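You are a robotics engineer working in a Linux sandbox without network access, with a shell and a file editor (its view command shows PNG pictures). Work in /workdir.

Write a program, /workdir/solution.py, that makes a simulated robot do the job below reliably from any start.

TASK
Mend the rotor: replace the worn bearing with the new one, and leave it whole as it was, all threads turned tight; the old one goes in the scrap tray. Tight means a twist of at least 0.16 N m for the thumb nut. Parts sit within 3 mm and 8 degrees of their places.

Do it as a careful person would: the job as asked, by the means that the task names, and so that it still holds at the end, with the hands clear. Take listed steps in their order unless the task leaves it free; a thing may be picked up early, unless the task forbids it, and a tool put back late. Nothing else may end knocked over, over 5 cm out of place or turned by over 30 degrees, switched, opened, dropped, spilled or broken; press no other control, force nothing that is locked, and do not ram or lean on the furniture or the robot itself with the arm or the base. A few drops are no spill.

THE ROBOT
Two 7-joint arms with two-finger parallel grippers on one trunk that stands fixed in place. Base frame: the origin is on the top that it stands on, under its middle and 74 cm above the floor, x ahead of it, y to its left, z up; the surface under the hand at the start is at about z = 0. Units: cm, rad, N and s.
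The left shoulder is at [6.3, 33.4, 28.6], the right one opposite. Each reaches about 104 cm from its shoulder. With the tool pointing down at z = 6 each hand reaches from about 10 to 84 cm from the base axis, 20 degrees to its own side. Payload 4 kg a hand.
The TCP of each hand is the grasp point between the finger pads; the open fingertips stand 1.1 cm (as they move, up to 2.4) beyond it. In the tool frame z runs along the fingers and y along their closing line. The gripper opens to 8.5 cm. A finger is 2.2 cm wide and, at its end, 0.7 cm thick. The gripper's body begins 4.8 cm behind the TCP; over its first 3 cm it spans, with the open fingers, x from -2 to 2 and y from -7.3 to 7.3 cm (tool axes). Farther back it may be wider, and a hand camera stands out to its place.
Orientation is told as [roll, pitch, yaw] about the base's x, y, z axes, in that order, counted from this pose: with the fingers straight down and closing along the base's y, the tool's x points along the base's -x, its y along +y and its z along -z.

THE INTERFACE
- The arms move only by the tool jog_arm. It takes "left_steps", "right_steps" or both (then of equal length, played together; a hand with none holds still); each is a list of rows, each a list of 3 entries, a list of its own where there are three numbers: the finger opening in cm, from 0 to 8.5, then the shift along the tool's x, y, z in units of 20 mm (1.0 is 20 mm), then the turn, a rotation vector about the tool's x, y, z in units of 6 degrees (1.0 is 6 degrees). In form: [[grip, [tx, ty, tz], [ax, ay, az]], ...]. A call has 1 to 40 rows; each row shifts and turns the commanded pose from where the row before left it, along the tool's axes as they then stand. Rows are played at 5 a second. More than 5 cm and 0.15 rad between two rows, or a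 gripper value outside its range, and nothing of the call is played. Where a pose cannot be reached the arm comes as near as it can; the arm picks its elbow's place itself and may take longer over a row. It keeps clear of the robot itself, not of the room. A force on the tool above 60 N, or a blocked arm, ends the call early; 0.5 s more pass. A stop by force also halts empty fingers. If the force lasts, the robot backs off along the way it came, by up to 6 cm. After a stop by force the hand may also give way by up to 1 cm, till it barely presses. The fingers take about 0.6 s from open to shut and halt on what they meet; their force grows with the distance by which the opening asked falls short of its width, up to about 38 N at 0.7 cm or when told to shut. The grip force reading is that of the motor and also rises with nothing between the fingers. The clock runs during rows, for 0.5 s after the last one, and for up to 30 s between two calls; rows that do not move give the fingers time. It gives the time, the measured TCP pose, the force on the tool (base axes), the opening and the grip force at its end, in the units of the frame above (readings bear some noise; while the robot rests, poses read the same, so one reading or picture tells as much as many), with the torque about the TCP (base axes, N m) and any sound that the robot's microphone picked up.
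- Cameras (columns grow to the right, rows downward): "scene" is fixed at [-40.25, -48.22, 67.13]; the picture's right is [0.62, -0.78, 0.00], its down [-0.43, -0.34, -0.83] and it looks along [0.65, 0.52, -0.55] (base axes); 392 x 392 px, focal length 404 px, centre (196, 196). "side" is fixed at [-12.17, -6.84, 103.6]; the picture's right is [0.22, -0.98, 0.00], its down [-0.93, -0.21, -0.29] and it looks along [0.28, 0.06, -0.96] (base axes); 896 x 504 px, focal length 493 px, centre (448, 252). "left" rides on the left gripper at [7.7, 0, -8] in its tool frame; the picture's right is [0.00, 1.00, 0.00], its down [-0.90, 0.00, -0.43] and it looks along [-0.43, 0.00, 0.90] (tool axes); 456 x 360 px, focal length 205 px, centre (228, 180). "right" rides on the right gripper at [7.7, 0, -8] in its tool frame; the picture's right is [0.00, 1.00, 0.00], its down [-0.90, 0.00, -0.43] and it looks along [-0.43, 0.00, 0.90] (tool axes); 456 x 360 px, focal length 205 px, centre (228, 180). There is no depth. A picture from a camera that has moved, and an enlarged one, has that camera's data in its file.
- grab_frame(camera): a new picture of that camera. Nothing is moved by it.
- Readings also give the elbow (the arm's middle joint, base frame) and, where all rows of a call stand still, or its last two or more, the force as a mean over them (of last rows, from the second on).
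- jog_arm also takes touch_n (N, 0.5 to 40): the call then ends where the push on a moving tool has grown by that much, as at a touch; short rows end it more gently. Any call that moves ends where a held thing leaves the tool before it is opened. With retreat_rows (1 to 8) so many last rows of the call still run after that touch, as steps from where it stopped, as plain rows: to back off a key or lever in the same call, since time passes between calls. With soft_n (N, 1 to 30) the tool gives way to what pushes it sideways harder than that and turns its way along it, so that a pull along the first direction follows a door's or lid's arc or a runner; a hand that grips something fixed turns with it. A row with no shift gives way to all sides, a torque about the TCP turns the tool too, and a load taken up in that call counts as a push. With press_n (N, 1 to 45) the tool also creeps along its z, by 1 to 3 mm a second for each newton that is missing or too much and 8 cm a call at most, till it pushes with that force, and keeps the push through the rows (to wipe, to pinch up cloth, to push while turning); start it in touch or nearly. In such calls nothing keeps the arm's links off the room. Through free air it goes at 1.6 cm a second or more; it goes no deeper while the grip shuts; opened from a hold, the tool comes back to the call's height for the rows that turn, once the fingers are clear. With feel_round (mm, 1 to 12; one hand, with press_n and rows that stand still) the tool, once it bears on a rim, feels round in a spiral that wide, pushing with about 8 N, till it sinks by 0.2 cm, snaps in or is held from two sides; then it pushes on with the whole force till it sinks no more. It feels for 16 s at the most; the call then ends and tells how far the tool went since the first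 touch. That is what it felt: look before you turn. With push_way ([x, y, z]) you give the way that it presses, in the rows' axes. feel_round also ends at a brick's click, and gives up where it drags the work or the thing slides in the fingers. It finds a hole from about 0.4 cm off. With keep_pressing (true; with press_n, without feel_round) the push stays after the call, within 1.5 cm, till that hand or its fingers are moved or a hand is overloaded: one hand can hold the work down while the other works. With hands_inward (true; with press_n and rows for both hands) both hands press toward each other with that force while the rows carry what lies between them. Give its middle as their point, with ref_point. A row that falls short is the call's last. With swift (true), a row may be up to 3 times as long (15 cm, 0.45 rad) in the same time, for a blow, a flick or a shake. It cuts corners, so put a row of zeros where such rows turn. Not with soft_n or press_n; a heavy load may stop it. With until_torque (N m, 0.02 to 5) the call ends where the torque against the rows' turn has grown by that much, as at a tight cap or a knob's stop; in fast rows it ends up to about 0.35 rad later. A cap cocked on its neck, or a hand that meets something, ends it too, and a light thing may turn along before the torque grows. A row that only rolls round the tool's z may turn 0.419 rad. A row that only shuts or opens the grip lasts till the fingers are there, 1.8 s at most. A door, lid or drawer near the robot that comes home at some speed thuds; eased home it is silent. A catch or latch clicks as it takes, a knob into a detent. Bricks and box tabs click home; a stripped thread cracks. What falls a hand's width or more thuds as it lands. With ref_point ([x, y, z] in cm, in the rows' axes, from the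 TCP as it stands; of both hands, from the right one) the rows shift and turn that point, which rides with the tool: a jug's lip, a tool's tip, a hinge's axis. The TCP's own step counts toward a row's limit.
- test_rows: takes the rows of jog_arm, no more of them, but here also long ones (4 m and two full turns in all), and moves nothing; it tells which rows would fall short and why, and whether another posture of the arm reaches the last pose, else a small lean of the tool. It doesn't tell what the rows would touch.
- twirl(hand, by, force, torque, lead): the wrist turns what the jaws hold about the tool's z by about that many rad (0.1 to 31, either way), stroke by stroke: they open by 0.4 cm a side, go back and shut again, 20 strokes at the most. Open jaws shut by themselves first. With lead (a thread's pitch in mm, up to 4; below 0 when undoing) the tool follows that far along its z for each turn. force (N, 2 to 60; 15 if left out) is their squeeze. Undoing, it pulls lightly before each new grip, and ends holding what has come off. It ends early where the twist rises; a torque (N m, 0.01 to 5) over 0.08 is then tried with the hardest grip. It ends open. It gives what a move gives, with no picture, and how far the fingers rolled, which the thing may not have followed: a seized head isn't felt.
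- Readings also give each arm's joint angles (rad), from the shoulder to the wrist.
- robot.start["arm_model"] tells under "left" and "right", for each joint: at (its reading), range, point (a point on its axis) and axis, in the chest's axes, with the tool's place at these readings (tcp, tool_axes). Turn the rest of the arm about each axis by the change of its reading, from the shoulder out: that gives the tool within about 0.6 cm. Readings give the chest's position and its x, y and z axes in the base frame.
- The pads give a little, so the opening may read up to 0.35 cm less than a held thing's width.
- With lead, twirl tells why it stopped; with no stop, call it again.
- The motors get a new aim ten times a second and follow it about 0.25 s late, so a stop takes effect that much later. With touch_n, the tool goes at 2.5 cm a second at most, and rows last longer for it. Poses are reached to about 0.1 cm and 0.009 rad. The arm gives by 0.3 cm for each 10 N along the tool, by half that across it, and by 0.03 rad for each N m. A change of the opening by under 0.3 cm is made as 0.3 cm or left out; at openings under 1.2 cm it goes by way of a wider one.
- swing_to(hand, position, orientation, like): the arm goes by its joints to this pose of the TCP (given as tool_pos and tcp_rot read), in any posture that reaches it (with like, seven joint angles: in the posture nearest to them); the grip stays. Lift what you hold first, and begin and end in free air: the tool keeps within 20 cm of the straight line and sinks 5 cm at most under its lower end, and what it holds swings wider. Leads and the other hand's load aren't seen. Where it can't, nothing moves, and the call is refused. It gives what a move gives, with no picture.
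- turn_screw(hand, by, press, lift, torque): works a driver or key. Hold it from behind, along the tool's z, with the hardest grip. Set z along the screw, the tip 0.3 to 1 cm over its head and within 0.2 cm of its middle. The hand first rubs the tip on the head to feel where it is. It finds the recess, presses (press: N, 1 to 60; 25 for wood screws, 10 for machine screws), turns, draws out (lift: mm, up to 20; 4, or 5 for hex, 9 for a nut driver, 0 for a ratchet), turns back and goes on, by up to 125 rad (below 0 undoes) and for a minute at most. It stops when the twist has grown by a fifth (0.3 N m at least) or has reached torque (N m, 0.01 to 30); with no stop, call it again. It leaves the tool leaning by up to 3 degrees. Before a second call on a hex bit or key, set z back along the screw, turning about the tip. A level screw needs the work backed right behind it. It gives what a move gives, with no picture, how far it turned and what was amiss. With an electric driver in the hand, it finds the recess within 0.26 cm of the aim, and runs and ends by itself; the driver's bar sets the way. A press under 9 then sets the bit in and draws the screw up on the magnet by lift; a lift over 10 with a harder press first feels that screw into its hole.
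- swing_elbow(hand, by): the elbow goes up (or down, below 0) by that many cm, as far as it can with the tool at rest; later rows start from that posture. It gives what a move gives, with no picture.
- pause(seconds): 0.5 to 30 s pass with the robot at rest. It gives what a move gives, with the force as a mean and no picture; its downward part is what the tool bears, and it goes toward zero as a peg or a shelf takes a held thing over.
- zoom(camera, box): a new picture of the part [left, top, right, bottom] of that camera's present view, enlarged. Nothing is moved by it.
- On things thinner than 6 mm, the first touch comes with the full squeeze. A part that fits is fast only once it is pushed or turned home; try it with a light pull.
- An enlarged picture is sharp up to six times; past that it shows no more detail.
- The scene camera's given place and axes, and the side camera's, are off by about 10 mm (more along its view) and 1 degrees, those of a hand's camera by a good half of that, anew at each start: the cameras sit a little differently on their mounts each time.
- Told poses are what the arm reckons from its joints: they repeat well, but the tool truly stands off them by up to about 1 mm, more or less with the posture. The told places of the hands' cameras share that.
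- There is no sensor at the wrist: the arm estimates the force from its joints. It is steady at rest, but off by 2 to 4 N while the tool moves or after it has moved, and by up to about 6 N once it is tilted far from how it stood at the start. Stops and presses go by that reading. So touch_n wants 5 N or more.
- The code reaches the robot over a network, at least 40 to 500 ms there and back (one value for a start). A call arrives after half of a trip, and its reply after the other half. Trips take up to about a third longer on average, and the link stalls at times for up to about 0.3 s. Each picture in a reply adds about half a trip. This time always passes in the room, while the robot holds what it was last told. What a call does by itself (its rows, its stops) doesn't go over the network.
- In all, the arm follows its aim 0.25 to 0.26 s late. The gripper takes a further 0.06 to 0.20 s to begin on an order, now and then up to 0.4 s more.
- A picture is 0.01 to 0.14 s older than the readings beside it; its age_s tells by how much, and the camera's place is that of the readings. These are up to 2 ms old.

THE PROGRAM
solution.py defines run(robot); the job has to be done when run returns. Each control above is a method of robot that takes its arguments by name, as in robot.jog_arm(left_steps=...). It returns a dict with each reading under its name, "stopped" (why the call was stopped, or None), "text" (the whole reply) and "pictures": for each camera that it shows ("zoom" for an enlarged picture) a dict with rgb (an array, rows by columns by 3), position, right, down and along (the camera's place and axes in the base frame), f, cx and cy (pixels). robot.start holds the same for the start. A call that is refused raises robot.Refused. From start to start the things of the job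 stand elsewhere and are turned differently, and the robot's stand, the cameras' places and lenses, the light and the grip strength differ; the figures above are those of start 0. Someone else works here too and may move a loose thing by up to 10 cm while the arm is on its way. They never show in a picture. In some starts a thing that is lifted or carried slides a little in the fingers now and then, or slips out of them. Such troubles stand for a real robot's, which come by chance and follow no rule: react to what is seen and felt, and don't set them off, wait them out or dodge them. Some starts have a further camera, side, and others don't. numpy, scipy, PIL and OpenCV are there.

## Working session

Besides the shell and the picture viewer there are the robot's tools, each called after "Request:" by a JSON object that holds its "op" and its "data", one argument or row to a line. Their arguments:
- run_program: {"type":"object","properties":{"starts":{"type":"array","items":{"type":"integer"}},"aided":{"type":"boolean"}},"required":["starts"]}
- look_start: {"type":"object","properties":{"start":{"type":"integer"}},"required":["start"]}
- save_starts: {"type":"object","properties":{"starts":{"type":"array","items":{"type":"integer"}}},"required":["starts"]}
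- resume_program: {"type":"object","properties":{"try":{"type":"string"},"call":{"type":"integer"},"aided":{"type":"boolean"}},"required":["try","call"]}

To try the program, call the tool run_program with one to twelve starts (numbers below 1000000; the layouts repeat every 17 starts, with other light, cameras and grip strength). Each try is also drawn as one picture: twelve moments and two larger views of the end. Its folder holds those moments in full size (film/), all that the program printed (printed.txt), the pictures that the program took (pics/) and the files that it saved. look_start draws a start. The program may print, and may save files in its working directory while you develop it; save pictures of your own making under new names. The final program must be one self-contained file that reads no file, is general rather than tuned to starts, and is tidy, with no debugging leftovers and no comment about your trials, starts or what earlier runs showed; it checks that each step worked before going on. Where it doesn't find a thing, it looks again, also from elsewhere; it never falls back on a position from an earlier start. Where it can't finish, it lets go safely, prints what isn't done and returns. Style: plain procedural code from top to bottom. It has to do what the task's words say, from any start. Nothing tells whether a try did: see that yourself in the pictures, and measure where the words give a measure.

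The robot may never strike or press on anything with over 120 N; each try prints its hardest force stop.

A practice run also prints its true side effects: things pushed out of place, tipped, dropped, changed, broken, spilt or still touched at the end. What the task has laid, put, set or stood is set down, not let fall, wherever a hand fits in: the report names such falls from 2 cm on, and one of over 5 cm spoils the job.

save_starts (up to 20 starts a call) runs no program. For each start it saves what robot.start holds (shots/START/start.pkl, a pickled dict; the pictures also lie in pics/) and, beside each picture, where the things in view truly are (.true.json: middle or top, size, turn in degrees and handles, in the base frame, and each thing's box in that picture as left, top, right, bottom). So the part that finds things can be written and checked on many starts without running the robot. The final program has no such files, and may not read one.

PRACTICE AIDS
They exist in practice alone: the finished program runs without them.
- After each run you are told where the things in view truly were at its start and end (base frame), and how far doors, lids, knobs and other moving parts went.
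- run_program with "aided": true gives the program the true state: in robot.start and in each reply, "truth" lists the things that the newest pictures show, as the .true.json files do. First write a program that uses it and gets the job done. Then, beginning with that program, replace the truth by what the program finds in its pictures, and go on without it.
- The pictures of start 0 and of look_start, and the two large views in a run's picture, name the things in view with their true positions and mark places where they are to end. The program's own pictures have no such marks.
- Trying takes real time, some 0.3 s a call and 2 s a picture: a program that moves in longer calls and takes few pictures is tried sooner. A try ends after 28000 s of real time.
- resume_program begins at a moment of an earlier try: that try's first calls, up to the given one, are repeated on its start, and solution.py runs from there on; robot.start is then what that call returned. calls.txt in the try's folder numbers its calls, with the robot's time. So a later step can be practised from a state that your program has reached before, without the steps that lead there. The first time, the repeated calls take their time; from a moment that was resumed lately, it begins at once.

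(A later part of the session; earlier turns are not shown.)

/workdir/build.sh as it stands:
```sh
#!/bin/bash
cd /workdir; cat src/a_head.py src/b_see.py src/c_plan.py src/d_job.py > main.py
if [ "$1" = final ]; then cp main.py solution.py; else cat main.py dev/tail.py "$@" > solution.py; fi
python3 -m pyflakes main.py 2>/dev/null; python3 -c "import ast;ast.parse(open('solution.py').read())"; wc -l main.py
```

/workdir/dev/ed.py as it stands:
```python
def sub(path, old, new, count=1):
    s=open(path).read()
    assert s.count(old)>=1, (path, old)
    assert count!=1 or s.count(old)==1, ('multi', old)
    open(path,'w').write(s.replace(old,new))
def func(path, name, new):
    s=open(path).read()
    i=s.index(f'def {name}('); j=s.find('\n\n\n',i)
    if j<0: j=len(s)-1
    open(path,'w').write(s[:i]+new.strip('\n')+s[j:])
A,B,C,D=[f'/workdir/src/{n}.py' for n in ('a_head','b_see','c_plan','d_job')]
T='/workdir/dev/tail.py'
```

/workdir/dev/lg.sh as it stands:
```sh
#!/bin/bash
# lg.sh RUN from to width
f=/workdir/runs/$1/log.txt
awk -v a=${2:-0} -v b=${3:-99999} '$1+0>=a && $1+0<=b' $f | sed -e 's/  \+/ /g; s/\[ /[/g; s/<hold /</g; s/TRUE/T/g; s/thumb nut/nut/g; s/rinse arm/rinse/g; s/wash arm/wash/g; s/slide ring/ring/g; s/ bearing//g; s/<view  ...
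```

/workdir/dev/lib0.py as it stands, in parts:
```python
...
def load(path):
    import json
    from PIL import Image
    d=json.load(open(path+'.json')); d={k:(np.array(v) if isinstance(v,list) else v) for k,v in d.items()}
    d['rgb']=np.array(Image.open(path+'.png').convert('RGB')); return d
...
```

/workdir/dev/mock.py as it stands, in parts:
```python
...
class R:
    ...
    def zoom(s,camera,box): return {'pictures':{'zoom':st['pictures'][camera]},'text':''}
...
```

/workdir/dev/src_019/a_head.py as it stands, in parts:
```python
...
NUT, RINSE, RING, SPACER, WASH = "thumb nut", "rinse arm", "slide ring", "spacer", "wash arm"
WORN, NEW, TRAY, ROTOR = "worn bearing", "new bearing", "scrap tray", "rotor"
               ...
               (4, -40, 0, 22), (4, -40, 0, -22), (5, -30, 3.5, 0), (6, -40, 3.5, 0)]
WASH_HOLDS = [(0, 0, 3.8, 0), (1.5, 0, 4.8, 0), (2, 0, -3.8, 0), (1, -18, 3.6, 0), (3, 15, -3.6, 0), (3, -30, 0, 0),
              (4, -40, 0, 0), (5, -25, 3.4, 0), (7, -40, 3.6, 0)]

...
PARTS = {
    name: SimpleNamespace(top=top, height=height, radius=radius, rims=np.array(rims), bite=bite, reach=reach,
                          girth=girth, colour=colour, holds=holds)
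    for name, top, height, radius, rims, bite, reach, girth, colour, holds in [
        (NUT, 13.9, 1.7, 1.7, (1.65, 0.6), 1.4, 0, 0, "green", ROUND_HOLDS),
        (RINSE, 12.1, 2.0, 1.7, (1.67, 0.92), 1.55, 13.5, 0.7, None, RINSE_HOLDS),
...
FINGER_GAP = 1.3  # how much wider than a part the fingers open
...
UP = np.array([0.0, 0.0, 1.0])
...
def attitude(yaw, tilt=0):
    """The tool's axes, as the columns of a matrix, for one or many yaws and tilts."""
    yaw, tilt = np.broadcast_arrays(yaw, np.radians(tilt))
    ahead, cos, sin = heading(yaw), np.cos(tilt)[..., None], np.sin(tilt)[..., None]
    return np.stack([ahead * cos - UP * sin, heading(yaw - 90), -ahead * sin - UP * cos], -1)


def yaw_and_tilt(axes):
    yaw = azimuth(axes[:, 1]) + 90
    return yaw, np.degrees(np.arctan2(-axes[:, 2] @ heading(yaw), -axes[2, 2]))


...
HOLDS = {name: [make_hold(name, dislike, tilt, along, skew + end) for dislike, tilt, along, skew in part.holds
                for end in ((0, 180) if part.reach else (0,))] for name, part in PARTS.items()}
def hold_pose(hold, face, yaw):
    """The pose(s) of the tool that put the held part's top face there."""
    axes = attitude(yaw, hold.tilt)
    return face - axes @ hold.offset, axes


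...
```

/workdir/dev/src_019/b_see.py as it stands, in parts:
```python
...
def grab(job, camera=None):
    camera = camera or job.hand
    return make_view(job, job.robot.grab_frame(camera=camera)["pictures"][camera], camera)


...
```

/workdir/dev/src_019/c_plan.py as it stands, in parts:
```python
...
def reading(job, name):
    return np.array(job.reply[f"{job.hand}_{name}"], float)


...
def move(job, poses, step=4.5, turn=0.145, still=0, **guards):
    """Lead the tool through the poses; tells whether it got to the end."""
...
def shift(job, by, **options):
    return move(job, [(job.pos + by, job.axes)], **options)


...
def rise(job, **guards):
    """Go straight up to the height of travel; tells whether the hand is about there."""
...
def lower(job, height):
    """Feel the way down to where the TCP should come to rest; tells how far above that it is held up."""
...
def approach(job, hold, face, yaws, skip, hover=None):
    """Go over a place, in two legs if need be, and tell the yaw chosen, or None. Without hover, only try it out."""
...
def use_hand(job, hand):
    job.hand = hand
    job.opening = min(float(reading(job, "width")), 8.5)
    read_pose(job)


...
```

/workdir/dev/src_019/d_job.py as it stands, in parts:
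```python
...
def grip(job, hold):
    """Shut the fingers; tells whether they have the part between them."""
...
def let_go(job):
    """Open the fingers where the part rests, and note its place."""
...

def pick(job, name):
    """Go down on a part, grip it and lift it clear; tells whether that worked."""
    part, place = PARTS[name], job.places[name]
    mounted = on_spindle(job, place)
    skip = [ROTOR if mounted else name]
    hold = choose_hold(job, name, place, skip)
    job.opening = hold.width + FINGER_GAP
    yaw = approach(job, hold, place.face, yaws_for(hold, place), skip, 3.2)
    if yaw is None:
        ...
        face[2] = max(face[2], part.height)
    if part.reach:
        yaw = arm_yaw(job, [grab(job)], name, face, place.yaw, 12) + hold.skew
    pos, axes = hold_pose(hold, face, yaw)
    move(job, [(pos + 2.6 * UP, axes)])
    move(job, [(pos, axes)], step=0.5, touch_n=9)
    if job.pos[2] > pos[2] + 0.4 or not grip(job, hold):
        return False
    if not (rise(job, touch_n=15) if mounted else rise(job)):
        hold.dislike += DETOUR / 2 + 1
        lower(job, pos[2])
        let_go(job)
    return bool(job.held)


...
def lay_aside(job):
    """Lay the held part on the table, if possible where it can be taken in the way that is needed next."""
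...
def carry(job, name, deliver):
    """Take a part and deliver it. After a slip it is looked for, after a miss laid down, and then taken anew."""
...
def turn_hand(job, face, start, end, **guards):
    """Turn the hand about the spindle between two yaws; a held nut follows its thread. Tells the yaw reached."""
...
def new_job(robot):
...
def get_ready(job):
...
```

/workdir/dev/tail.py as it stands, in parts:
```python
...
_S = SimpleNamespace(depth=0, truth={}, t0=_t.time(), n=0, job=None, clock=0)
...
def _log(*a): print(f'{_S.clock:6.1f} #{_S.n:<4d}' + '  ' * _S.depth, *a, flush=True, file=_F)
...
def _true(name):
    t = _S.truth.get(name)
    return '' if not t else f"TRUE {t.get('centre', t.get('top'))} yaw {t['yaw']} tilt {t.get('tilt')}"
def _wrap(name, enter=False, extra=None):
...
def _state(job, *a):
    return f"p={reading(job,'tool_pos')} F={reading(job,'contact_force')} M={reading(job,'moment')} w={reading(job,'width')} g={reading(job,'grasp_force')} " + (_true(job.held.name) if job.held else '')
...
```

View /tmp/a.png

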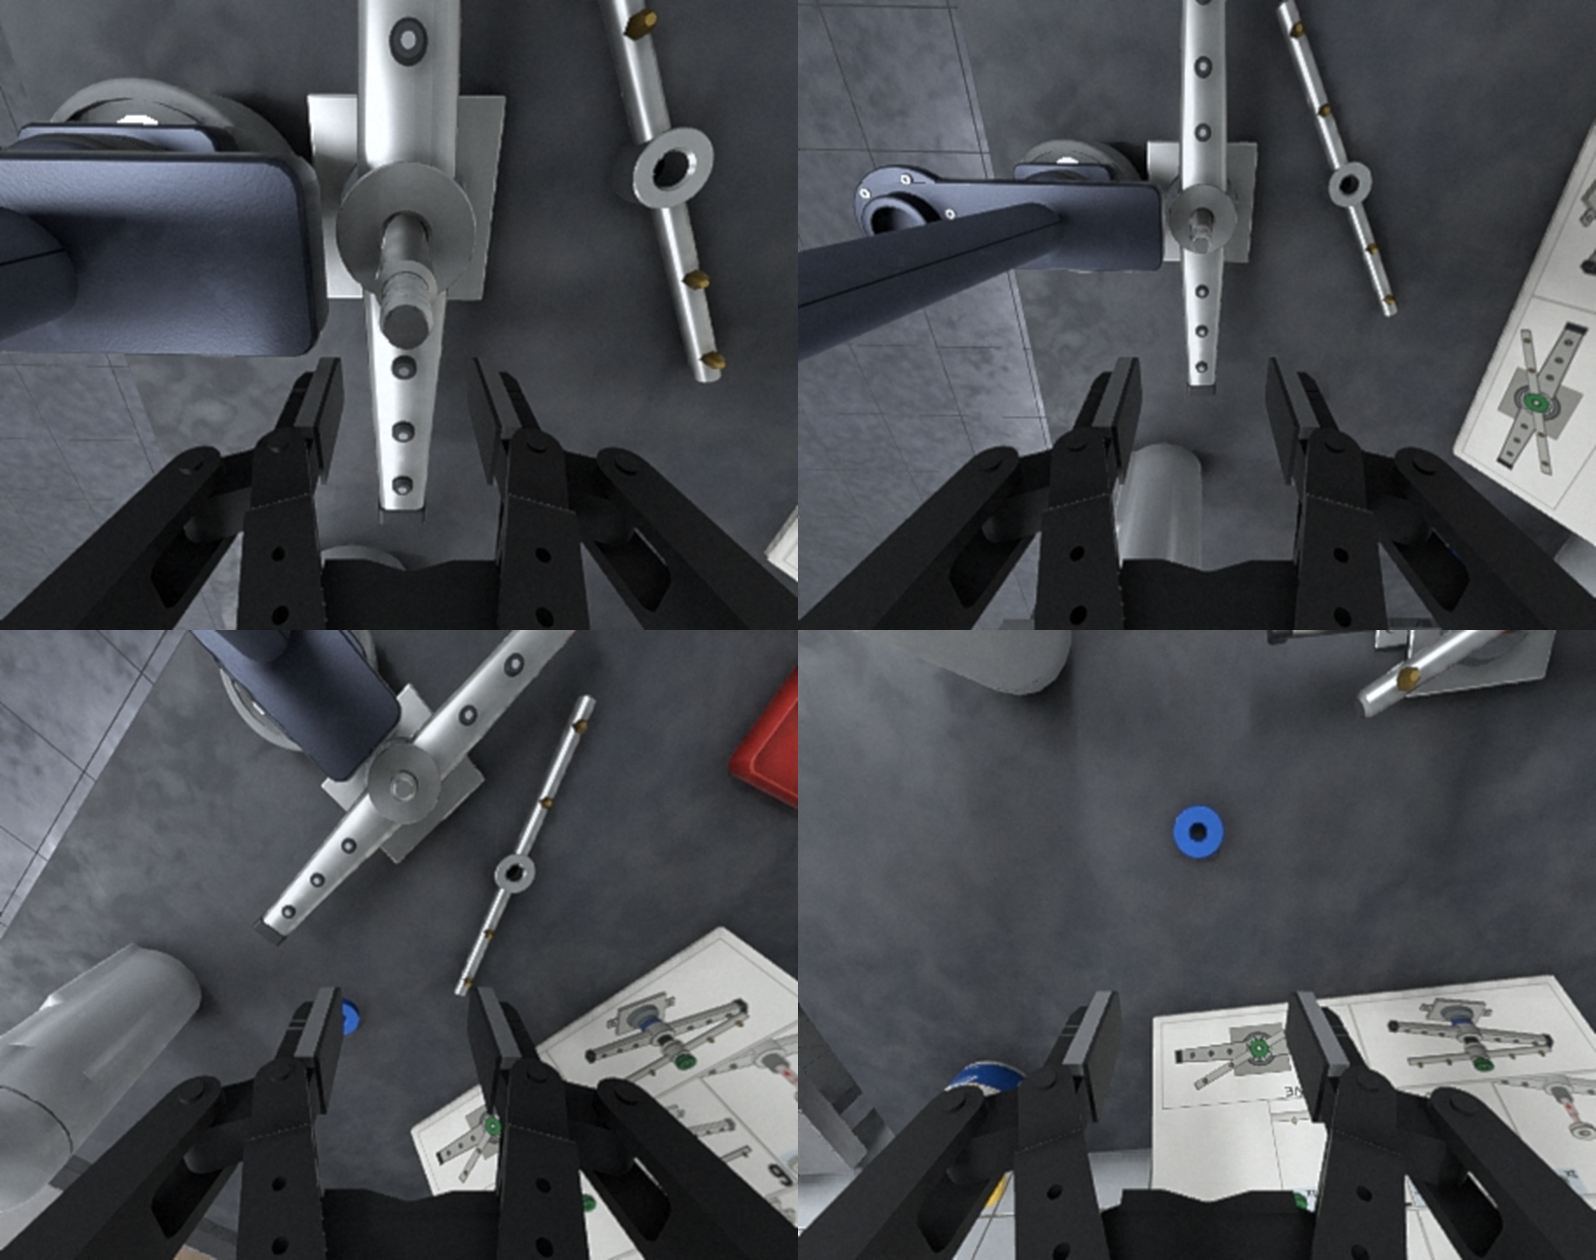

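```bash
cd /workdir; cat > dev/mkres.py <<'E'
"""mkres.py RUN -> dev/x_job.py: restores the job of an earlier run for resume_program."""
import sys, pickle, base64, zlib, os
import numpy as np
from types import SimpleNamespace
run=sys.argv[1]; n=int(run.split('start')[1])
d=pickle.load(open(f'/workdir/runs/{run}/job.pkl','rb'))
st=pickle.load(open(f'/workdir/shots/{n}/start.pkl','rb'))
d['overviews']=[]; d.pop('truth',None); d.pop('reply',None)
for l in d['lenses'].values(): l.rgb=None
for k in ('big_room','bare_room'): d[k]=d[k].astype(np.float16)
blob=base64.b85encode(zlib.compress(pickle.dumps((d,{k:st[k] for k in ('arm_model','chest position')}),protocol=4))).decode()
open('/workdir/dev/x_job.py','w').write(f'''
_BLOB = {blob!r}
def _restore(robot):
    import base64, zlib
    d, extra = _pk.loads(zlib.decompress(base64.b85decode(_BLOB)))
    robot.start = {{**robot.start, **extra}}
    job = SimpleNamespace(**d); job.robot = robot; job.reply = robot.start; _S.job = job
    job.big_room, job.bare_room = job.big_room.astype(float), job.bare_room.astype(float)
    for name, h in list(job.holds.items()):
        job.holds[name] = min(HOLDS[name], key=lambda o: abs(o.tilt - h.tilt) + abs(o.along - h.along) + abs(o.skew - h.skew))
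    job.held = None; use_hand(job, job.hand)
    return job
def _put(job, name, x, y, yaw=0): job.places[name] = SimpleNamespace(face=np.array([x, y, PARTS[name].height]), yaw=yaw)
''')
print(len(blob), d['hand'], {k:(v.face.round(1).tolist(),round(float(v.yaw))) for k,v in d['places'].items()})
E
ls shots | tr '\n' ' '
```

```text
0 1 10 11 12 13 14 15 16 17 18 19 2 20 21 22 23 24 25 26 27 28 29 3 30 31 32 33 37 4 40 46 5 6 7 8 9 
```

Request:
{"op": "save_starts", "data": {
  "starts": [81,88,71,64]
}}

```text
shots/81: start.pkl, pics/000_scene.true.json, pics/000_right.true.json, pics/000_left.true.json, pics/000_side.true.json
shots/88: start.pkl, pics/000_scene.true.json, pics/000_right.true.json, pics/000_left.true.json, pics/000_side.true.json
shots/71: start.pkl, pics/000_scene.true.json, pics/000_right.true.json, pics/000_left.true.json, pics/000_side.true.json
shots/64: start.pkl, pics/000_scene.true.json, pics/000_right.true.json, pics/000_left.true.json, pics/000_side.true.json
```

```bash
cd /workdir; python3 dev/mkres.py 019_start81; cat > dev/x_exp.py <<'E'
def _exp(robot):
    job = _restore(robot); hold = job.holds[WASH]; job.held = hold; job.opening = 0; job.places.pop(WASH)
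    h = job.hand
    for sec in (0.5, 2.0):
        rs = [robot.pause(seconds=sec) for _ in range(8)]
        _log('pause', sec, np.array([r[h + '_moment'] for r in rs]).T, np.array([r[h + '_contact_force'] for r in rs]).T)
    _log(rs[-1]['text'])
    rs = []
    for _ in range(8): shift(job, 0, still=4); rs.append(job.reply)
    _log('still', np.array([r[h + '_moment'] for r in rs]).T, np.array([r[h + '_contact_force'] for r in rs]).T)
    _log(rs[-1]['text'])
    grab(job)
    ok = rise(job, touch_n=15)
    _log('rise', ok, _state(job), job.reply['text'], _true(WASH))
    grab(job); grab(job, 'side'); robot.zoom(camera='side', box=[380, 190, 520, 290]); _log(_true(WASH), _S.truth.get(WASH))
    for k in range(12):
        ok = shift(job, 0.4 * UP, still=2)
        grab(job); _log('step', ok, _state(job))
        if reading(job, 'contact_force')[2] < -25: break
_run = _exp
E
./build.sh dev/x_job.py dev/x_exp.py
```

```text
63692 right {'thumb nut': ([9.9, 0.0, 13.9], 0), 'rinse arm': ([9.9, 0.0, 12.1], -64), 'slide ring': ([9.9, 0.0, 10.1], 0), 'spacer': ([9.9, 0.0, 9.3], 0), 'wash arm': ([9.9, 0.0, 7.3], 90), 'worn bearing': ([9.9, 0.0, 4.7], 0), 'new bearing': ([22.0, -21.2, 1.2], 0), 'scrap tray': ([28.8, 26.7, 2.6], 114)}
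1473 main.py
```

Request:
{"op": "resume_program", "data": {
  "try": "019_start81",
  "call": 296,
  "aided": true
}}

```text
start 81: the program ran to its end; ended at 542 s after 33 calls; force stops 0; side effects: wa wash is still touched; picture: runs/021_start81/film.png
truly, at the start (base frame, cm): new bearing middle [22.0, -21.3, 0.6], turned 120.0 degrees; wash arm middle [9.8, 0.0, 6.0], turned -90.0 degrees; slide ring middle [9.8, 0.0, 9.7], turned -90.0 degrees; rinse arm middle [9.8, 0.0, 11.3], turned -65.0 degrees; thumb nut middle [9.8, 0.0, 13.1], turned -90.0 degrees; scrap tray top [28.7, 26.5, 0.4], turned -66.0 degrees; leaflet middle [50.5, -7.4, 13.3], turned -89.0 degrees; scrap tray middle [28.7, 26.5, 1.3], turned -66.0 degrees; lid middle [50.3, -50.0, 10.6], turned -84.0 degrees
truly, at the end (base frame, cm): new bearing middle [22.0, -21.3, 0.6], turned 120.0 degrees; wash arm middle [9.8, 0.0, 9.1], turned -89.0 degrees; spacer middle [-4.2, 20.2, 1.0], turned -90.0 degrees; slide ring middle [11.8, 20.1, 0.4], turned -44.0 degrees; rinse arm middle [21.8, 2.1, 1.3], turned -60.0 degrees; thumb nut middle [3.9, 18.1, 0.9], turned -108.0 degrees; worn bearing middle [9.8, 0.0, 4.1], turned -90.0 degrees; scrap tray top [28.7, 26.5, 0.4], turned -66.0 degrees; scrap tray middle [28.7, 26.5, 1.3], turned -66.0 degrees; leaflet middle [50.5, -7.4, 13.3], turned -89.0 degrees
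```

```bash
cd /workdir; cut -c1-330 runs/021_start81/log.txt; ls runs/021_start81/pics | grep png | tr '\n' ' '
```

```text
 494.0 #8    pause 0.5 [[0.35 0.36 0.38 0.36 0.36 0.36 0.36 0.37]
 [0.36 0.36 0.36 0.36 0.37 0.36 0.35 0.35]
 [0.37 0.36 0.35 0.37 0.37 0.36 0.37 0.37]] [[ 1.2  1.3  1.3  1.2  1.3  1.3  1.3  1.3]
 [-2.6 -2.7 -2.7 -2.7 -2.6 -2.7 -2.7 -2.7]
 [ 3.6  3.5  3.6  3.6  3.6  3.6  3.6  3.7]]
 517.1 #16   pause 2.0 [[0.37 0.37 0.38 0.36 0.37 0.38 0.37 0.39]
 [0.37 0.37 0.34 0.36 0.34 0.35 0.35 0.35]
 [0.38 0.35 0.37 0.37 0.36 0.35 0.36 0.35]] [[ 1.3  1.3  1.2  1.3  1.3  1.3  1.2  1.3]
 [-2.6 -2.5 -2.6 -2.5 -2.6 -2.6 -2.6 -2.6]
 [ 3.6  3.6  3.5  3.6  3.4  3.5  3.6  3.6]]
 517.1 #16   clock: 517.1
left_tool_pos: [11.97, -12.51, 89.0]
left_tcp_rot: [-1.119, -0.947, -0.243]
left_contact_force: [0.3, -2.2, -1.9]
left_mean force: [0.44, -2.16, -2.02]
left_moment: [-0.03, 0.19, 0.05]
left_width: 8.53
left_grasp_force: 0.0
left_joint angles: [0.452, -0.017, -0.899, 0.592, -0.093, 1.248, 2.606]
left_elbow: [5.29, 34.21, 70.59]
right_tool_pos: [9.89, -4.81, 7.52]
right_tcp_rot: [-0.007, 0.0, -1.557]
right_contact_force: [1.3, -2.6, 3.6]
right_mean force: [1.28, -2.6, 3.58]
right_moment: [0.39, 0.35, 0.35]
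right_width: 3.24
right_grasp_force: 36.9
right_joint angles: [1.203, 0.415, -0.279, 2.337, 0.262, 0.415, -0.115]
right_elbow: [12.6, -17.5, 67.1]
chest position: [0.01, -0.01, 28.57]
chest axes: [[1.0, 0.0, 0.0], [0.0, 1.0, 0.0], [0.0, 0.0, 1.0]]
 532.2 #24   still [[0.38 0.39 0.39 0.38 0.37 0.37 0.37 0.38]
 [0.34 0.35 0.33 0.33 0.35 0.34 0.34 0.35]
 [0.35 0.35 0.36 0.36 0.38 0.35 0.34 0.36]] [[ 1.3  1.2  1.1  1.2  1.2  1.3  1.2  1.2]
 [-2.6 -2.7 -2.6 -2.6 -2.6 -2.7 -2.6 -2.7]
 [ 3.6  3.5  3.6  3.3  3.3  3.4  3.2  3.3]]
 532.2 #24   clock: 532.2
left_tool_pos: [11.96, -12.51, 89.0]
left_tcp_rot: [-1.119, -0.947, -0.243]
left_contact_force: [0.5, -2.0, -2.1]
left_mean force: [0.47, -2.06, -2.12]
left_moment: [-0.03, 0.2, 0.01]
left_width: 8.53
left_grasp_force: 0.1
left_joint angles: [0.452, -0.017, -0.899, 0.592, -0.093, 1.248, 2.606]
left_elbow: [5.29, 34.21, 70.59]
right_tool_pos: [9.89, -4.81, 7.52]
right_tcp_rot: [-0.007, 0.0, -1.557]
right_contact_force: [1.2, -2.7, 3.3]
right_mean force: [1.2, -2.66, 3.3]
right_moment: [0.38, 0.35, 0.36]
right_width: 3.24
right_grasp_force: 36.9
right_joint angles: [1.203, 0.415, -0.279, 2.337, 0.262, 0.415, -0.117]
right_elbow: [12.6, -17.5, 67.1]
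right joints allow a turn about the tool's z of: [4.363, -4.189]
chest position: [0.01, -0.01, 28.57]
chest axes: [[1.0, 0.0, 0.0], [0.0, 1.0, 0.0], [0.0, 0.0, 1.0]]
 535.8 #26   rise False p=[ 9.86 -4.85 11.09] F=[-1.4 -2.2 -3.4] M=[ 0.12 -0.22  0.19] w=3.24 g=36.3 TRUE [9.8, 0.0, 9.2] yaw -90.0 tilt 4 clock: 535.8
left_tool_pos: [11.96, -12.51, 89.0]
left_tcp_rot: [-1.119, -0.947, -0.243]
left_contact_force: [0.5, -2.1, -2.2]
left_moment: [-0.05, 0.2, 0.03]
left_width: 8.53
left_grasp_force: 0.1
left_joint angles: [0.452, -0.017, -0.899, 0.592, -0.093, 1.248, 2.606]
left_elbow: [5.29, 34.21, 70.59]
right_tool_pos: [9.86, -4.85, 11.09]
right_tcp_rot: [-0.002, 0.0, -1.557]
right_contact_force: [-1.4, -2.2, -3.4]
right_moment: [0.12, -0.22, 0.19]
right_width: 3.24
right_grasp_force: 36.3
right_joint angles: [1.147, 0.316, -0.344, 2.293, 0.195, 0.559, -0.056]
right_elbow: [11.8, -21.5, 68.6]
right joints allow a turn about the tool's z of: [4.363, -4.538]
chest position: [0.01, -0.01, 28.57]
chest axes: [[1.0, 0.0, 0.0], [0.0, 1.0, 0.0], [0.0, 0.0, 1.0]]
stopped in row 10 (right hand): the force on the tool changed by as much as was asked; the commanded pose now lies on the row's line, as far along as the tool got TRUE [9.8, 0.0, 9.2] yaw -90.0 tilt 4
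 535.8 #29   TRUE [9.8, 0.0, 9.1] yaw -90.0 tilt 4 {'name': 'wash arm', 'centre': [9.8, 0.0, 9.1], 'size': [31.6, 4.8, 2.6], 'yaw': -90.0, 'tilt': 4, 'foot_top_z': [6.6, 11.6]}
 539.0 #31   step True p=[ 9.86 -4.85 11.07] F=[ -3.7  -2.3 -16.6] M=[ 0.16 -0.16  0.23] w=3.24 g=37.0 TRUE [9.8, 0.0, 9.1] yaw -89.0 tilt 4
 541.1 #33   step True p=[ 9.86 -4.84 11.08] F=[ -2.    0.5 -25.6] M=[ 0.09 -0.11  0.32] w=3.24 g=36.5 TRUE [9.8, 0.0, 9.1] yaw -89.0 tilt 4
 541.1 #33   END real 2049 cpu 2
 541.1 #33   thumb nut TRUE [3.9, 18.1, 0.9] yaw -108.0 tilt 0
 541.1 #33   rinse arm TRUE [21.8, 2.1, 1.3] yaw -60.0 tilt 0
 541.1 #33   slide ring TRUE [11.8, 20.1, 0.4] yaw -44.0 tilt 0
 541.1 #33   spacer TRUE [-4.2, 20.2, 1.0] yaw -90.0 tilt 0
 541.1 #33   wash arm TRUE [9.8, 0.0, 9.1] yaw -89.0 tilt 4
 541.1 #33   worn bearing TRUE [9.8, 0.0, 4.1] yaw -90.0 tilt 0
 541.1 #33   new bearing TRUE [22.0, -21.3, 0.6] yaw 120.0 tilt 0
 541.1 #33   scrap tray TRUE [28.7, 26.5, 1.3] yaw -66.0 tilt 0
369_right.png 371_right.png 372_side.png 373_zoom.png 375_right.png 377_right.png 
```

```bash
cd /workdir; python3 - <<'E'
import sys; sys.path.insert(0,'/workdir/dev')
from ed import *
sub(D,'''def pick(job, name):''','''def draw_off(job):
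    """Draw the held part up off the spindle; tells whether it is clear.

    An arm that is held beside its hub may sag in the fingers until it jams. Then the hand leans to level it.
    """
    hold = job.held
    for _ in range(3):
        if rise(job, touch_n=12):
            return True
        yaw, tilt = yaw_and_tilt(job.axes)
        axes = attitude(yaw, tilt - 4 * np.sign(hold.along))
        move(job, [(job.pos + (job.axes - axes) @ hold.offset, axes)], turn=0.03)
    return rise(job, touch_n=20)


def pick(job, name):''')
sub(D,"if not (rise(job, touch_n=15) if mounted else rise(job)):","if not (draw_off(job) if mounted else rise(job)):")
sub(D,"""        lower(job, pos[2])
        let_go(job)
    return bool(job.held)""","""        lower(job, pos[2])
        let_go(job)
    return bool(job.held)""")
E
cat > dev/x_exp.py <<'E'
_wrap('rise', False, _state); _wrap('draw_off', True, _state)
def _exp(robot):
    job = _restore(robot); hold = job.holds[WASH]; job.held = hold; job.opening = 0; job.places.pop(WASH)
    for n, xy in ((SPACER, (-4.2, 20.2)), (RING, (11.8, 20.1)), (RINSE, (21.8, 2.1, 120)), (NUT, (3.9, 18.1))): _put(job, n, *xy)
    ok = draw_off(job); grab(job); _log(_true(WASH))
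    lay_aside(job); grab(job); _log(_true(WASH))
    for k in range(3):
        carry(job, WASH, mount); grab(job); _log('MOUNTED', _true(WASH))
        carry(job, WASH, lay_aside); grab(job); _log('OFF', _true(WASH))
_run = _exp
E
./build.sh dev/x_job.py dev/x_exp.py
```

```text
1488 main.py
```

Request:
{"op": "resume_program", "data": {
  "try": "019_start81",
  "call": 296,
  "aided": true
}}

```text
start 81: the program ran to its end; ended at 786 s after 202 calls; force stops 0; side effects: none; picture: runs/022_start81/film.png
truly, at the start (base frame, cm): new bearing middle [22.0, -21.3, 0.6], turned 120.0 degrees; wash arm middle [9.8, 0.0, 6.0], turned -90.0 degrees; slide ring middle [9.8, 0.0, 9.7], turned -90.0 degrees; rinse arm middle [9.8, 0.0, 11.3], turned -65.0 degrees; thumb nut middle [9.8, 0.0, 13.1], turned -90.0 degrees; scrap tray top [28.7, 26.5, 0.4], turned -66.0 degrees; leaflet middle [50.5, -7.4, 13.3], turned -89.0 degrees; scrap tray middle [28.7, 26.5, 1.3], turned -66.0 degrees; lid middle [50.3, -50.0, 10.6], turned -84.0 degrees
truly, at the end (base frame, cm): new bearing middle [22.0, -21.3, 0.6], turned 120.0 degrees; wash arm middle [25.9, 9.9, 1.3], turned -60.0 degrees; spacer middle [-4.2, 20.2, 1.0], turned -90.0 degrees; slide ring middle [11.8, 20.1, 0.4], turned -44.0 degrees; rinse arm middle [21.8, 2.1, 1.3], turned -60.0 degrees; thumb nut middle [3.9, 18.1, 0.9], turned -108.0 degrees; worn bearing middle [9.9, 0.0, 4.1], turned -90.0 degrees; scrap tray top [28.7, 26.5, 0.4], turned -66.0 degrees; scrap tray middle [28.7, 26.5, 1.3], turned -66.0 degrees; leaflet middle [50.5, -7.4, 13.3], turned -89.0 degrees
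```

```bash
cd /workdir; dev/lg.sh 022_start81 0 9999 190 | grep -v "approach\|choose_hold\|take(\|pick(\|let_go" | head -120
```

```text
 482.8 #0 draw_off()
 485.2 #1 rise(, touch_n=12) -> False p=[9.85 -4.82 9.75] F=[0. -0.5 -2.9] M=[0.03 0.09 0.09] w=3.24 g=37.1 T [9.8, 0.0, 7.9] yaw -90.0 tilt 4
 492.3 #3 rise(, touch_n=12) -> True p=[9.84 -4.91 19.54] F=[-0.1 -1.2 -2.4] M=[0.09 0.1 0] w=3.24 g=36.7 T [9.8, 0.0, 17.7] yaw -90.0 tilt 6
 492.3 #3 end draw_off -> True p=[9.84 -4.91 19.54] F=[-0.1 -1.2 -2.4] M=[0.09 0.1 0] w=3.24 g=36.7 T [9.8, 0.0, 17.7] yaw -90.0 tilt 6
 492.3 #4 T [9.8, 0.0, 17.7] yaw -90.0 tilt 6
 492.3 #4 lay_aside()
 492.3 #4 rise() -> True p=[9.84 -4.91 19.54] F=[-0.1 -1.2 -2.4] M=[0.09 0.1 0] w=3.24 g=36.7 T [9.8, 0.0, 17.7] yaw -90.0 tilt 6
 497.8 #7 elbow [18.9, -21.6, 67.01] -> [14.79, -19.0, 67.3] dp [-0.04 0.05 0.03] dt 2.1 [0.76 0.43 -0.37 1.73 0.18 1.01 0.91] [1.04 0.41 0.02 1.73 -0.01 1.01 1.08] []
 503.8 #10 lower(2.78) -> 0.09 p=[28.25 3.9 2.87] F=[-0.3 -1.5 -1.1] M=[0.25 0.02 0.27] w=3.24 g=36.9 T [25.8, 8.1, 1.3] yaw -60.0
 507.8 #12 rise() -> True p=[28.26 3.87 19.47] F=[-2.1 -1.5 0.8] M=[0.3 -0.21 0.12] w=4.64 g=0.1 
 507.8 #12 end lay_aside -> True 
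 507.8 #13 T [25.9, 8.1, 1.3] yaw -60.0
 507.8 #13 carry(wash, mount)
 507.8 #13 rise() -> True p=[28.26 3.87 19.47] F=[-2.1 -1.5 0.8] M=[0.3 -0.21 0.12] w=4.64 g=0.1 
 507.8 #14 rise() -> True p=[28.26 3.87 19.47] F=[-2.1 -1.5 0.8] M=[0.3 -0.21 0.12] w=4.64 g=0.1 
 512.1 #18 find_face(wash, [25.84 8.05 2.6 ], 1.50) -> [25.9 8.03 2.6 ] T [25.9, 8.1, 1.3] yaw -60.0
 512.1 #19 arm_yaw([<view right>], wash, [25.9 8.03 2.6 ], 120.13, 12) -> 120.13 T [25.9, 8.1, 1.3] yaw -60.0
 518.5 #22 grip(<wash t0 a4.8 s0>) -> True p=[28.33 3.82 2.82] F=[-1.6 -3.9 1.7] M=[0.53 -0.16 0.12] w=3.24 g=37.3 T [25.9, 8.1, 1.3] yaw -60.0
 521.5 #23 rise() -> True p=[28.32 3.81 19.49] F=[0.1 -2. -1.9] M=[0.04 -0.15 0.07] w=3.24 g=36.8 T [25.9, 8.0, 17.3] yaw -60.0 tilt 11
 521.5 #23 end pick -> True 
 521.5 #23 mount()
 521.5 #23 rise() -> True p=[28.32 3.81 19.49] F=[0.1 -2. -1.9] M=[0.04 -0.15 0.07] w=3.24 g=36.8 T [25.9, 8.0, 17.3] yaw -60.0 tilt 11
 521.5 #24 rise() -> True p=[28.32 3.81 19.49] F=[0.1 -2. -1.9] M=[0.04 -0.15 0.07] w=3.24 g=36.8 T [25.9, 8.0, 17.3] yaw -60.0 tilt 11
 525.6 #28 find_face(wash, [9.86 -0.04 19.21], 1.00) T [9.9, 0.0, 16.8] yaw -90.0 tilt 16
 525.6 #28 centre_over_spindle([90.]) -> False p=[9.88 -4.84 19.39] F=[-0.1 -3.9 -1.7] M=[0.61 0.05 0.01] w=3.24 g=36.3 T [9.9, 0.0, 16.8] yaw -90.0 tilt 16
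 525.6 #28 rise() -> True p=[9.88 -4.84 19.39] F=[-0.1 -3.9 -1.7] M=[0.61 0.05 0.01] w=3.24 g=36.3 T [9.9, 0.0, 16.8] yaw -90.0 tilt 16
 525.6 #29 end mount -> False 
 525.6 #29 lay_aside()
 525.6 #29 rise() -> True p=[9.88 -4.84 19.39] F=[-0.1 -3.9 -1.7] M=[0.61 0.05 0.01] w=3.24 g=36.3 T [9.9, 0.0, 16.8] yaw -90.0 tilt 17
 538.2 #35 lower(2.78) -> 0.08 p=[28.34 3.8 2.86] F=[-2.1 -2.3 -0.7] M=[0.31 -0.28 0.26] w=3.24 g=36.9 T [25.9, 8.1, 1.3] yaw -60.0
 542.1 #37 rise() -> True p=[28.35 3.7 19.48] F=[-1.6 -2.5 0.6] M=[0.32 -0.12 0.29] w=4.64 g=0.1 
 542.1 #37 end lay_aside -> True 
 542.1 #37 rise() -> True p=[28.35 3.7 19.48] F=[-1.6 -2.5 0.6] M=[0.32 -0.12 0.29] w=4.64 g=0.1 
 542.1 #38 rise() -> True p=[28.35 3.7 19.48] F=[-1.6 -2.5 0.6] M=[0.32 -0.12 0.29] w=4.64 g=0.1 
 545.9 #42 find_face(wash, [25.97 7.97 2.6 ], 1.50) -> [25.96 8.1 2.6 ] T [25.9, 8.1, 1.3] yaw -60.0
 545.9 #43 arm_yaw([<view right>], wash, [25.96 8.1 2.6 ], 119.61, 12) -> 120.11 T [25.9, 8.1, 1.3] yaw -60.0
 552.7 #46 grip(<wash t0 a4.8 s0>) -> True p=[28.39 3.9 2.81] F=[0.2 -1.5 -1] M=[0.1 0.07 0.16] w=3.24 g=36.6 T [25.9, 8.1, 1.3] yaw -60.0
 555.7 #47 rise() -> True p=[28.37 3.87 19.43] F=[-1.6 -1.3 -2] M=[0.13 -0.21 0.14] w=3.24 g=36.8 T [25.9, 8.1, 17.4] yaw -60.0 tilt 8
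 555.7 #47 end pick -> True 
 555.7 #47 mount()
 555.7 #47 rise() -> True p=[28.37 3.87 19.43] F=[-1.6 -1.3 -2] M=[0.13 -0.21 0.14] w=3.24 g=36.8 T [25.9, 8.1, 17.4] yaw -60.0 tilt 8
 555.7 #48 rise() -> True p=[28.37 3.87 19.43] F=[-1.6 -1.3 -2] M=[0.13 -0.21 0.14] w=3.24 g=36.8 T [25.9, 8.1, 17.4] yaw -60.0 tilt 8
 559.8 #52 find_face(wash, [9.89 -0.02 19.26], 1.00) -> [9.89 0.15 18.29] T [9.9, 0.0, 16.9] yaw -90.0 tilt 15
 559.8 #52 centre_over_spindle([90.]) -> False p=[9.91 -4.82 19.44] F=[0.8 -3.1 -2] M=[0.49 0.09 0.09] w=3.24 g=36.5 T [9.9, 0.0, 16.9] yaw -90.0 tilt 15
 559.8 #52 rise() -> True p=[9.91 -4.82 19.44] F=[0.8 -3.1 -2] M=[0.49 0.09 0.09] w=3.24 g=36.5 T [9.9, 0.0, 16.9] yaw -90.0 tilt 15
 559.8 #53 end mount -> False 
 559.8 #53 lay_aside()
 559.8 #53 rise() -> True p=[9.91 -4.82 19.44] F=[0.8 -3.1 -2] M=[0.49 0.09 0.09] w=3.24 g=36.5 T [9.9, 0.0, 16.9] yaw -90.0 tilt 15
 559.8 #54 rise() -> True p=[9.91 -4.82 19.44] F=[0.8 -3.1 -2] M=[0.49 0.09 0.09] w=3.24 g=36.5 T [9.9, 0.0, 16.9] yaw -90.0 tilt 15
 559.8 #55 choose_spot(<wash t0 a4.8 s0>, <wash t15 a-3.6 s0>) -> True <place [25.85 10.01 2.6 ] 120.0>
 559.8 #55 rise() -> True p=[9.91 -4.82 19.44] F=[0.8 -3.1 -2] M=[0.49 0.09 0.09] w=3.24 g=36.5 T [9.9, 0.0, 16.9] yaw -90.0 tilt 15
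 572.6 #60 lower(2.78) -> 0.04 p=[28.31 5.74 2.82] F=[-1.2 -2.4 -0.7] M=[0.25 -0.1 0.2 ] w=3.24 g=36.6 T [25.9, 10.0, 1.3] yaw -60.0
 576.3 #62 rise() -> True p=[28.29 5.78 19.47] F=[-0.8 -2.9 2.6] M=[0.4 -0.02 -0.01] w=4.64 g=0.1 
 576.3 #62 end lay_aside -> True 
 576.3 #62 rise() -> True p=[28.29 5.78 19.47] F=[-0.8 -2.9 2.6] M=[0.4 -0.02 -0.01] w=4.64 g=0.1 
 576.3 #63 rise() -> True p=[28.29 5.78 19.47] F=[-0.8 -2.9 2.6] M=[0.4 -0.02 -0.01] w=4.64 g=0.1 
 580.2 #67 find_face(wash, [25.93 9.91 2.6 ], 1.50) -> [25.89 10.13 2.6 ] T [25.9, 10.1, 1.3] yaw -60.0
 580.2 #68 arm_yaw([<view right>], wash, [25.89 10.13 2.6 ], 119.67, 12) -> 120.17 T [25.9, 10.1, 1.3] yaw -60.0
 587.0 #71 grip(<wash t15 a-3.6 s0>) -> True p=[23.97 13.53 2.89] F=[-1.9 -2.1 -1.6] M=[0.26 -0.27 0.34] w=3.35 g=36.6 T [25.9, 10.1, 1.3] yaw -60.0
 589.5 #72 rise() -> True p=[23.97 13.42 19.45] F=[-1.8 -2.4 -1.4] M=[0.48 -0.18 0.21] w=3.35 g=36.5 T [25.9, 10.0, 17.8] yaw -60.0
 589.5 #72 end pick -> True 
 589.5 #72 mount()
 589.5 #72 rise() -> True p=[23.97 13.42 19.45] F=[-1.8 -2.4 -1.4] M=[0.48 -0.18 0.21] w=3.35 g=36.5 T [25.9, 10.0, 17.8] yaw -60.0
 589.5 #73 rise() -> True p=[23.97 13.42 19.45] F=[-1.8 -2.4 -1.4] M=[0.48 -0.18 0.21] w=3.35 g=36.5 T [25.9, 10.0, 17.8] yaw -60.0
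 593.7 #77 find_face(wash, [9.97 -0.1 19.05], 1.00) -> [10.03 -0.14 19.05] T [10.0, -0.1, 17.8] yaw -90.0 tilt 1
 596.0 #78 centre_over_spindle([90.]) -> True p=[9.77 4.03 17.66] F=[0.1 -2.2 -0.9] M=[0.62 0.04 0.35] w=3.35 g=36.6 T [9.8, 0.1, 16.1] yaw -90.0
 596.0 #78 slide_on([9.85 0.01 7.3 ], 0.60)
 603.5 #80 lower(7.69) -> -0.11 p=[9.8 4.01 7.58] F=[-0.3 -2.4 -3] M=[0.34 0.02 0.37] w=3.35 g=37.0 T [9.8, 0.0, 6.0] yaw -90.0
 603.5 #80 end slide_on -> True 
 606.9 #82 rise() -> True p=[9.75 3.94 19.59] F=[0.1 -3.3 1] M=[0.51 -0.03 0.15] w=4.61 g=0.1 
 606.9 #83 arm_yaw([<view right>], wash, [9.85 0.01 7.3 ], 90.00, 20) -> 90.00 T [9.8, 0.1, 6.0] yaw -90.0
 606.9 #83 end mount -> True 
 606.9 #84 MOUNTED T [9.8, 0.1, 6.0] yaw -90.0
 606.9 #84 carry(wash, lay_aside)
 606.9 #84 rise() -> True p=[9.75 3.94 19.59] F=[0.1 -3.3 1] M=[0.51 -0.03 0.15] w=4.61 g=0.1 
 606.9 #85 rise() -> True p=[9.75 3.94 19.59] F=[0.1 -3.3 1] M=[0.51 -0.03 0.15] w=4.61 g=0.1 
 611.5 #89 arm_yaw([<view right>], wash, [9.85 0.01 7.3 ], 90.00, 12) -> 90.00 T [9.8, 0.1, 6.0] yaw -90.0
 617.4 #92 grip(<wash t15 a-3.6 s0>) -> True p=[9.89 3.89 7.69] F=[-1.2 -1.2 1.2] M=[0.23 -0.12 -0.01] w=3.35 g=36.6 T [9.9, 0.0, 6.0] yaw -90.0
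 617.4 #92 draw_off()
 623.1 #93 rise(, touch_n=12) -> True p=[9.88 3.75 19.48] F=[0.2 -1.7 -2.4] M=[0.39 0. 0.18] w=3.35 g=37.4 T [9.8, -0.1, 17.8] yaw -90.0
 623.1 #93 end draw_off -> True p=[9.88 3.75 19.48] F=[0.2 -1.7 -2.4] M=[0.39 0. 0.18] w=3.35 g=37.4 T [9.8, -0.1, 17.8] yaw -90.0
 623.1 #93 end pick -> True 
 623.1 #93 lay_aside()
 623.1 #93 rise() -> True p=[9.88 3.75 19.48] F=[0.2 -1.7 -2.4] M=[0.39 0. 0.18] w=3.35 g=37.4 T [9.8, -0.1, 17.8] yaw -90.0
 631.6 #98 lower(2.99) -> 0.01 p=[23.94 13.25 3] F=[-1.7 -3.1 -3.2] M=[0.51 -0.17 0.33] w=3.35 g=35.9 T [25.8, 9.9, 1.3] yaw -61.0
 635.1 #100 rise() -> True p=[24. 13.09 19.5 ] F=[-1.1 -2.2 1.3] M=[0.36 -0.18 0.21] w=4.61 g=0.0 
 635.1 #100 end lay_aside -> True 
 635.1 #101 OFF T [25.8, 9.9, 1.3] yaw -61.0
 635.1 #101 carry(wash, mount)
 635.1 #101 rise() -> True p=[24. 13.09 19.5 ] F=[-1.1 -2.2 1.3] M=[0.36 -0.18 0.21] w=4.61 g=0.0 
 635.1 #102 rise() -> True p=[24. 13.09 19.5 ] F=[-1.1 -2.2 1.3] M=[0.36 -0.18 0.21] w=4.61 g=0.0 
 639.3 #106 find_face(wash, [25.9 9.83 2.6 ], 1.50) -> [25.87 9.94 2.6 ] T [25.8, 9.9, 1.3] yaw -61.0
 639.3 #107 arm_yaw([<view right>], wash, [25.87 9.94 2.6 ], 119.75, 12) -> 119.75 T [25.8, 9.9, 1.3] yaw -61.0
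 645.9 #110 grip(<wash t15 a-3.6 s0>) -> True p=[23.9 13.34 3] F=[-1.3 -2.9 1.9] M=[0.47 -0.09 0.26] w=3.35 g=36.8 T [25.8, 9.9, 1.3] yaw -61.0
 648.2 #111 rise() -> True p=[23.89 13.23 19.46] F=[-1.4 -2.9 -3.1] M=[0.65 -0.12 0.2 ] w=3.35 g=36.8 T [25.8, 9.8, 17.7] yaw -61.0
 648.2 #111 end pick -> True 
 648.2 #111 mount()
 648.2 #111 rise() -> True p=[23.89 13.23 19.46] F=[-1.4 -2.9 -3.1] M=[0.65 -0.12 0.2 ] w=3.35 g=36.8 T [25.8, 9.8, 17.7] yaw -61.0
 648.2 #112 rise() -> True p=[23.89 13.23 19.46] F=[-1.4 -2.9 -3.1] M=[0.65 -0.12 0.2 ] w=3.35 g=36.8 T [25.8, 9.8, 17.8] yaw -61.0
 652.3 #116 find_face(wash, [9.89 -0.17 19.03], 1.00) -> [9.92 0.02 19.03] T [9.9, -0.2, 17.7] yaw -90.0
 654.6 #117 centre_over_spindle([90.]) -> True p=[9.82 3.91 17.73] F=[-1. -2.8 -4] M=[0.49 -0.14 0.17] w=3.35 g=36.8 T [9.8, 0.0, 16.0] yaw -90.0
 654.6 #117 slide_on([9.85 0.01 7.3 ], 0.60)
 661.9 #119 lower(7.69) -> 0.05 p=[9.84 3.86 7.74] F=[2.2 -1.5 -2.7] M=[0.33 0.31 0.02] w=3.35 g=37.1 T [9.8, -0.1, 6.0] yaw -90.0
 661.9 #119 end slide_on -> True 
 665.1 #121 rise() -> True p=[9.8 3.85 19.43] F=[2.1 -2.6 1] M=[0.34 0.21 0.09] w=4.61 g=0.0 
 665.1 #122 arm_yaw([<view right>], wash, [9.85 0.01 7.3 ], 90.00, 20) -> 90.00 T [9.8, 0.0, 6.0] yaw -90.0
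 665.1 #122 end mount -> True 
 665.1 #123 MOUNTED T [9.8, 0.0, 6.0] yaw -90.0
 665.1 #123 carry(wash, lay_aside)
 665.1 #123 rise() -> True p=[9.8 3.85 19.43] F=[2.1 -2.6 1] M=[0.34 0.21 0.09] w=4.61 g=0.0 
 665.1 #124 rise() -> True p=[9.8 3.85 19.43] F=[2.1 -2.6 1] M=[0.34 0.21 0.09] w=4.61 g=0.0 
 669.6 #128 arm_yaw([<view right>], wash, [9.85 0.01 7.3 ], 90.00, 12) -> 89.50 T [9.8, 0.0, 6.0] yaw -90.0
 675.4 #131 grip(<wash t15 a-3.6 s0>) -> True p=[9.91 3.99 7.69] F=[-1.3 -3.7 1.1] M=[0.64 -0.13 0.25] w=3.35 g=37.4 T [9.9, 0.0, 6.0] yaw -91.0
 675.4 #131 draw_off()
 681.1 #132 rise(, touch_n=12) -> True p=[9.87 3.8 19.48] F=[2.1 -4.1 -3.8] M=[0.58 0.33 0.25] w=3.35 g=36.7 T [9.9, -0.2, 17.7] yaw -91.0 tilt 1
 681.1 #132 end draw_off -> True p=[9.87 3.8 19.48] F=[2.1 -4.1 -3.8] M=[0.58 0.33 0.25] w=3.35 g=36.7 T [9.9, -0.2, 17.7] yaw -91.0 tilt 1
 681.1 #132 end pick -> True 
 681.1 #132 lay_aside()
 681.1 #132 rise() -> True p=[9.87 3.8 19.48] F=[2.1 -4.1 -3.8] M=[0.58 0.33 0.25] w=3.35 g=36.7 T [9.9, -0.2, 17.7] yaw -91.0 tilt 1
 689.7 #137 lower(2.99) -> 0.01 p=[23.83 13.41 3] F=[-0.9 -1.6 -0.5] M=[0.42 -0.12 0.28] w=3.35 g=36.5 T [25.9, 9.9, 1.3] yaw -60.0
```

```bash
cd /workdir; python3 - <<'E'
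import sys; sys.path.insert(0,'/workdir/dev')
from ed import *
sub(A,"""WASH_HOLDS = [(0, 0, 3.8, 0), (1.5, 0, 4.8, 0), (2, 0, -3.8, 0), (1, -18, 3.6, 0), (3, 15, -3.6, 0), (3, -30, 0, 0),
              (4, -40, 0, 0), (5, -25, 3.4, 0), (7, -40, 3.6, 0)]""",
"""WASH_HOLDS = [(0, 0, 3.8, 0), (2, 0, -3.8, 0), (1, -18, 3.6, 0), (3, 15, -3.6, 0), (3, -30, 0, 0), (4, -40, 0, 0),
              (5, -25, 3.4, 0), (7, -40, 3.6, 0), (9, 0, 4.8, 0)]""")
E
cat > dev/x_exp.py <<'E'
def _rot(job): return Rotation.from_euler("xyz", reading(job, "tcp_rot"))
def _exp(robot):
    global plan
    plan = choose_strokes
    job = new_job(robot); get_ready(job)
    hold, (first, last) = job.holds[NUT], job.stroke
    face = job.seats[NUT].face.copy()
    job.opening = hold.width + FINGER_GAP
    approach(job, hold, face, (first + last) / 2, [ROTOR], 2.0)
    turn_hand(job, face + 2 * UP, (first + last) / 2, first)
    move(job, [hold_pose(hold, face, first)], step=0.5, touch_n=9)
    yaw = first
    for rep in range(2):
        left = 100
        while left > 0:
            yaw = turn_hand(job, face, yaw, first); grip(job, hold)
            yaw = turn_hand(job, face, first, min(last, first + left)); left -= yaw - first; let_go(job)
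        yaw = turn_hand(job, face, yaw, last if not rep else (first + last) / 2)
        grab(job); _log('LOOSE', _true(NUT))
        for k in range(19):
            if yaw < first + 8: yaw = turn_hand(job, face, yaw, last)
            m0 = reading(job, 'moment')[2]; grip(job, hold); m1 = reading(job, 'moment')[2]
            yaw = turn_hand(job, face, yaw, yaw - 8, still=2)
            m2, r2 = reading(job, 'moment')[2], _rot(job)
            lag = (r2 * Rotation.from_matrix(job.axes @ attitude(180).T).inv()).as_rotvec()[2]
            let_go(job)
            m3, r3 = reading(job, 'moment')[2], _rot(job)
            if k > 8: grab(job)
            print(f"NIP {rep} {k:2d} Mz {m0:5.2f} {m1:5.2f} {m2:5.2f} {m3:5.2f} twist {m2 - m3:5.2f} lag {lag * 1000:5.1f} spring {(r2 * r3.inv()).as_rotvec()[2] * 1000:5.1f}", _S.truth[NUT]['yaw'] if k > 8 else '')
    rise(job)
_run = _exp
E
./build.sh dev/x_exp.py
```

```text
1488 main.py
```

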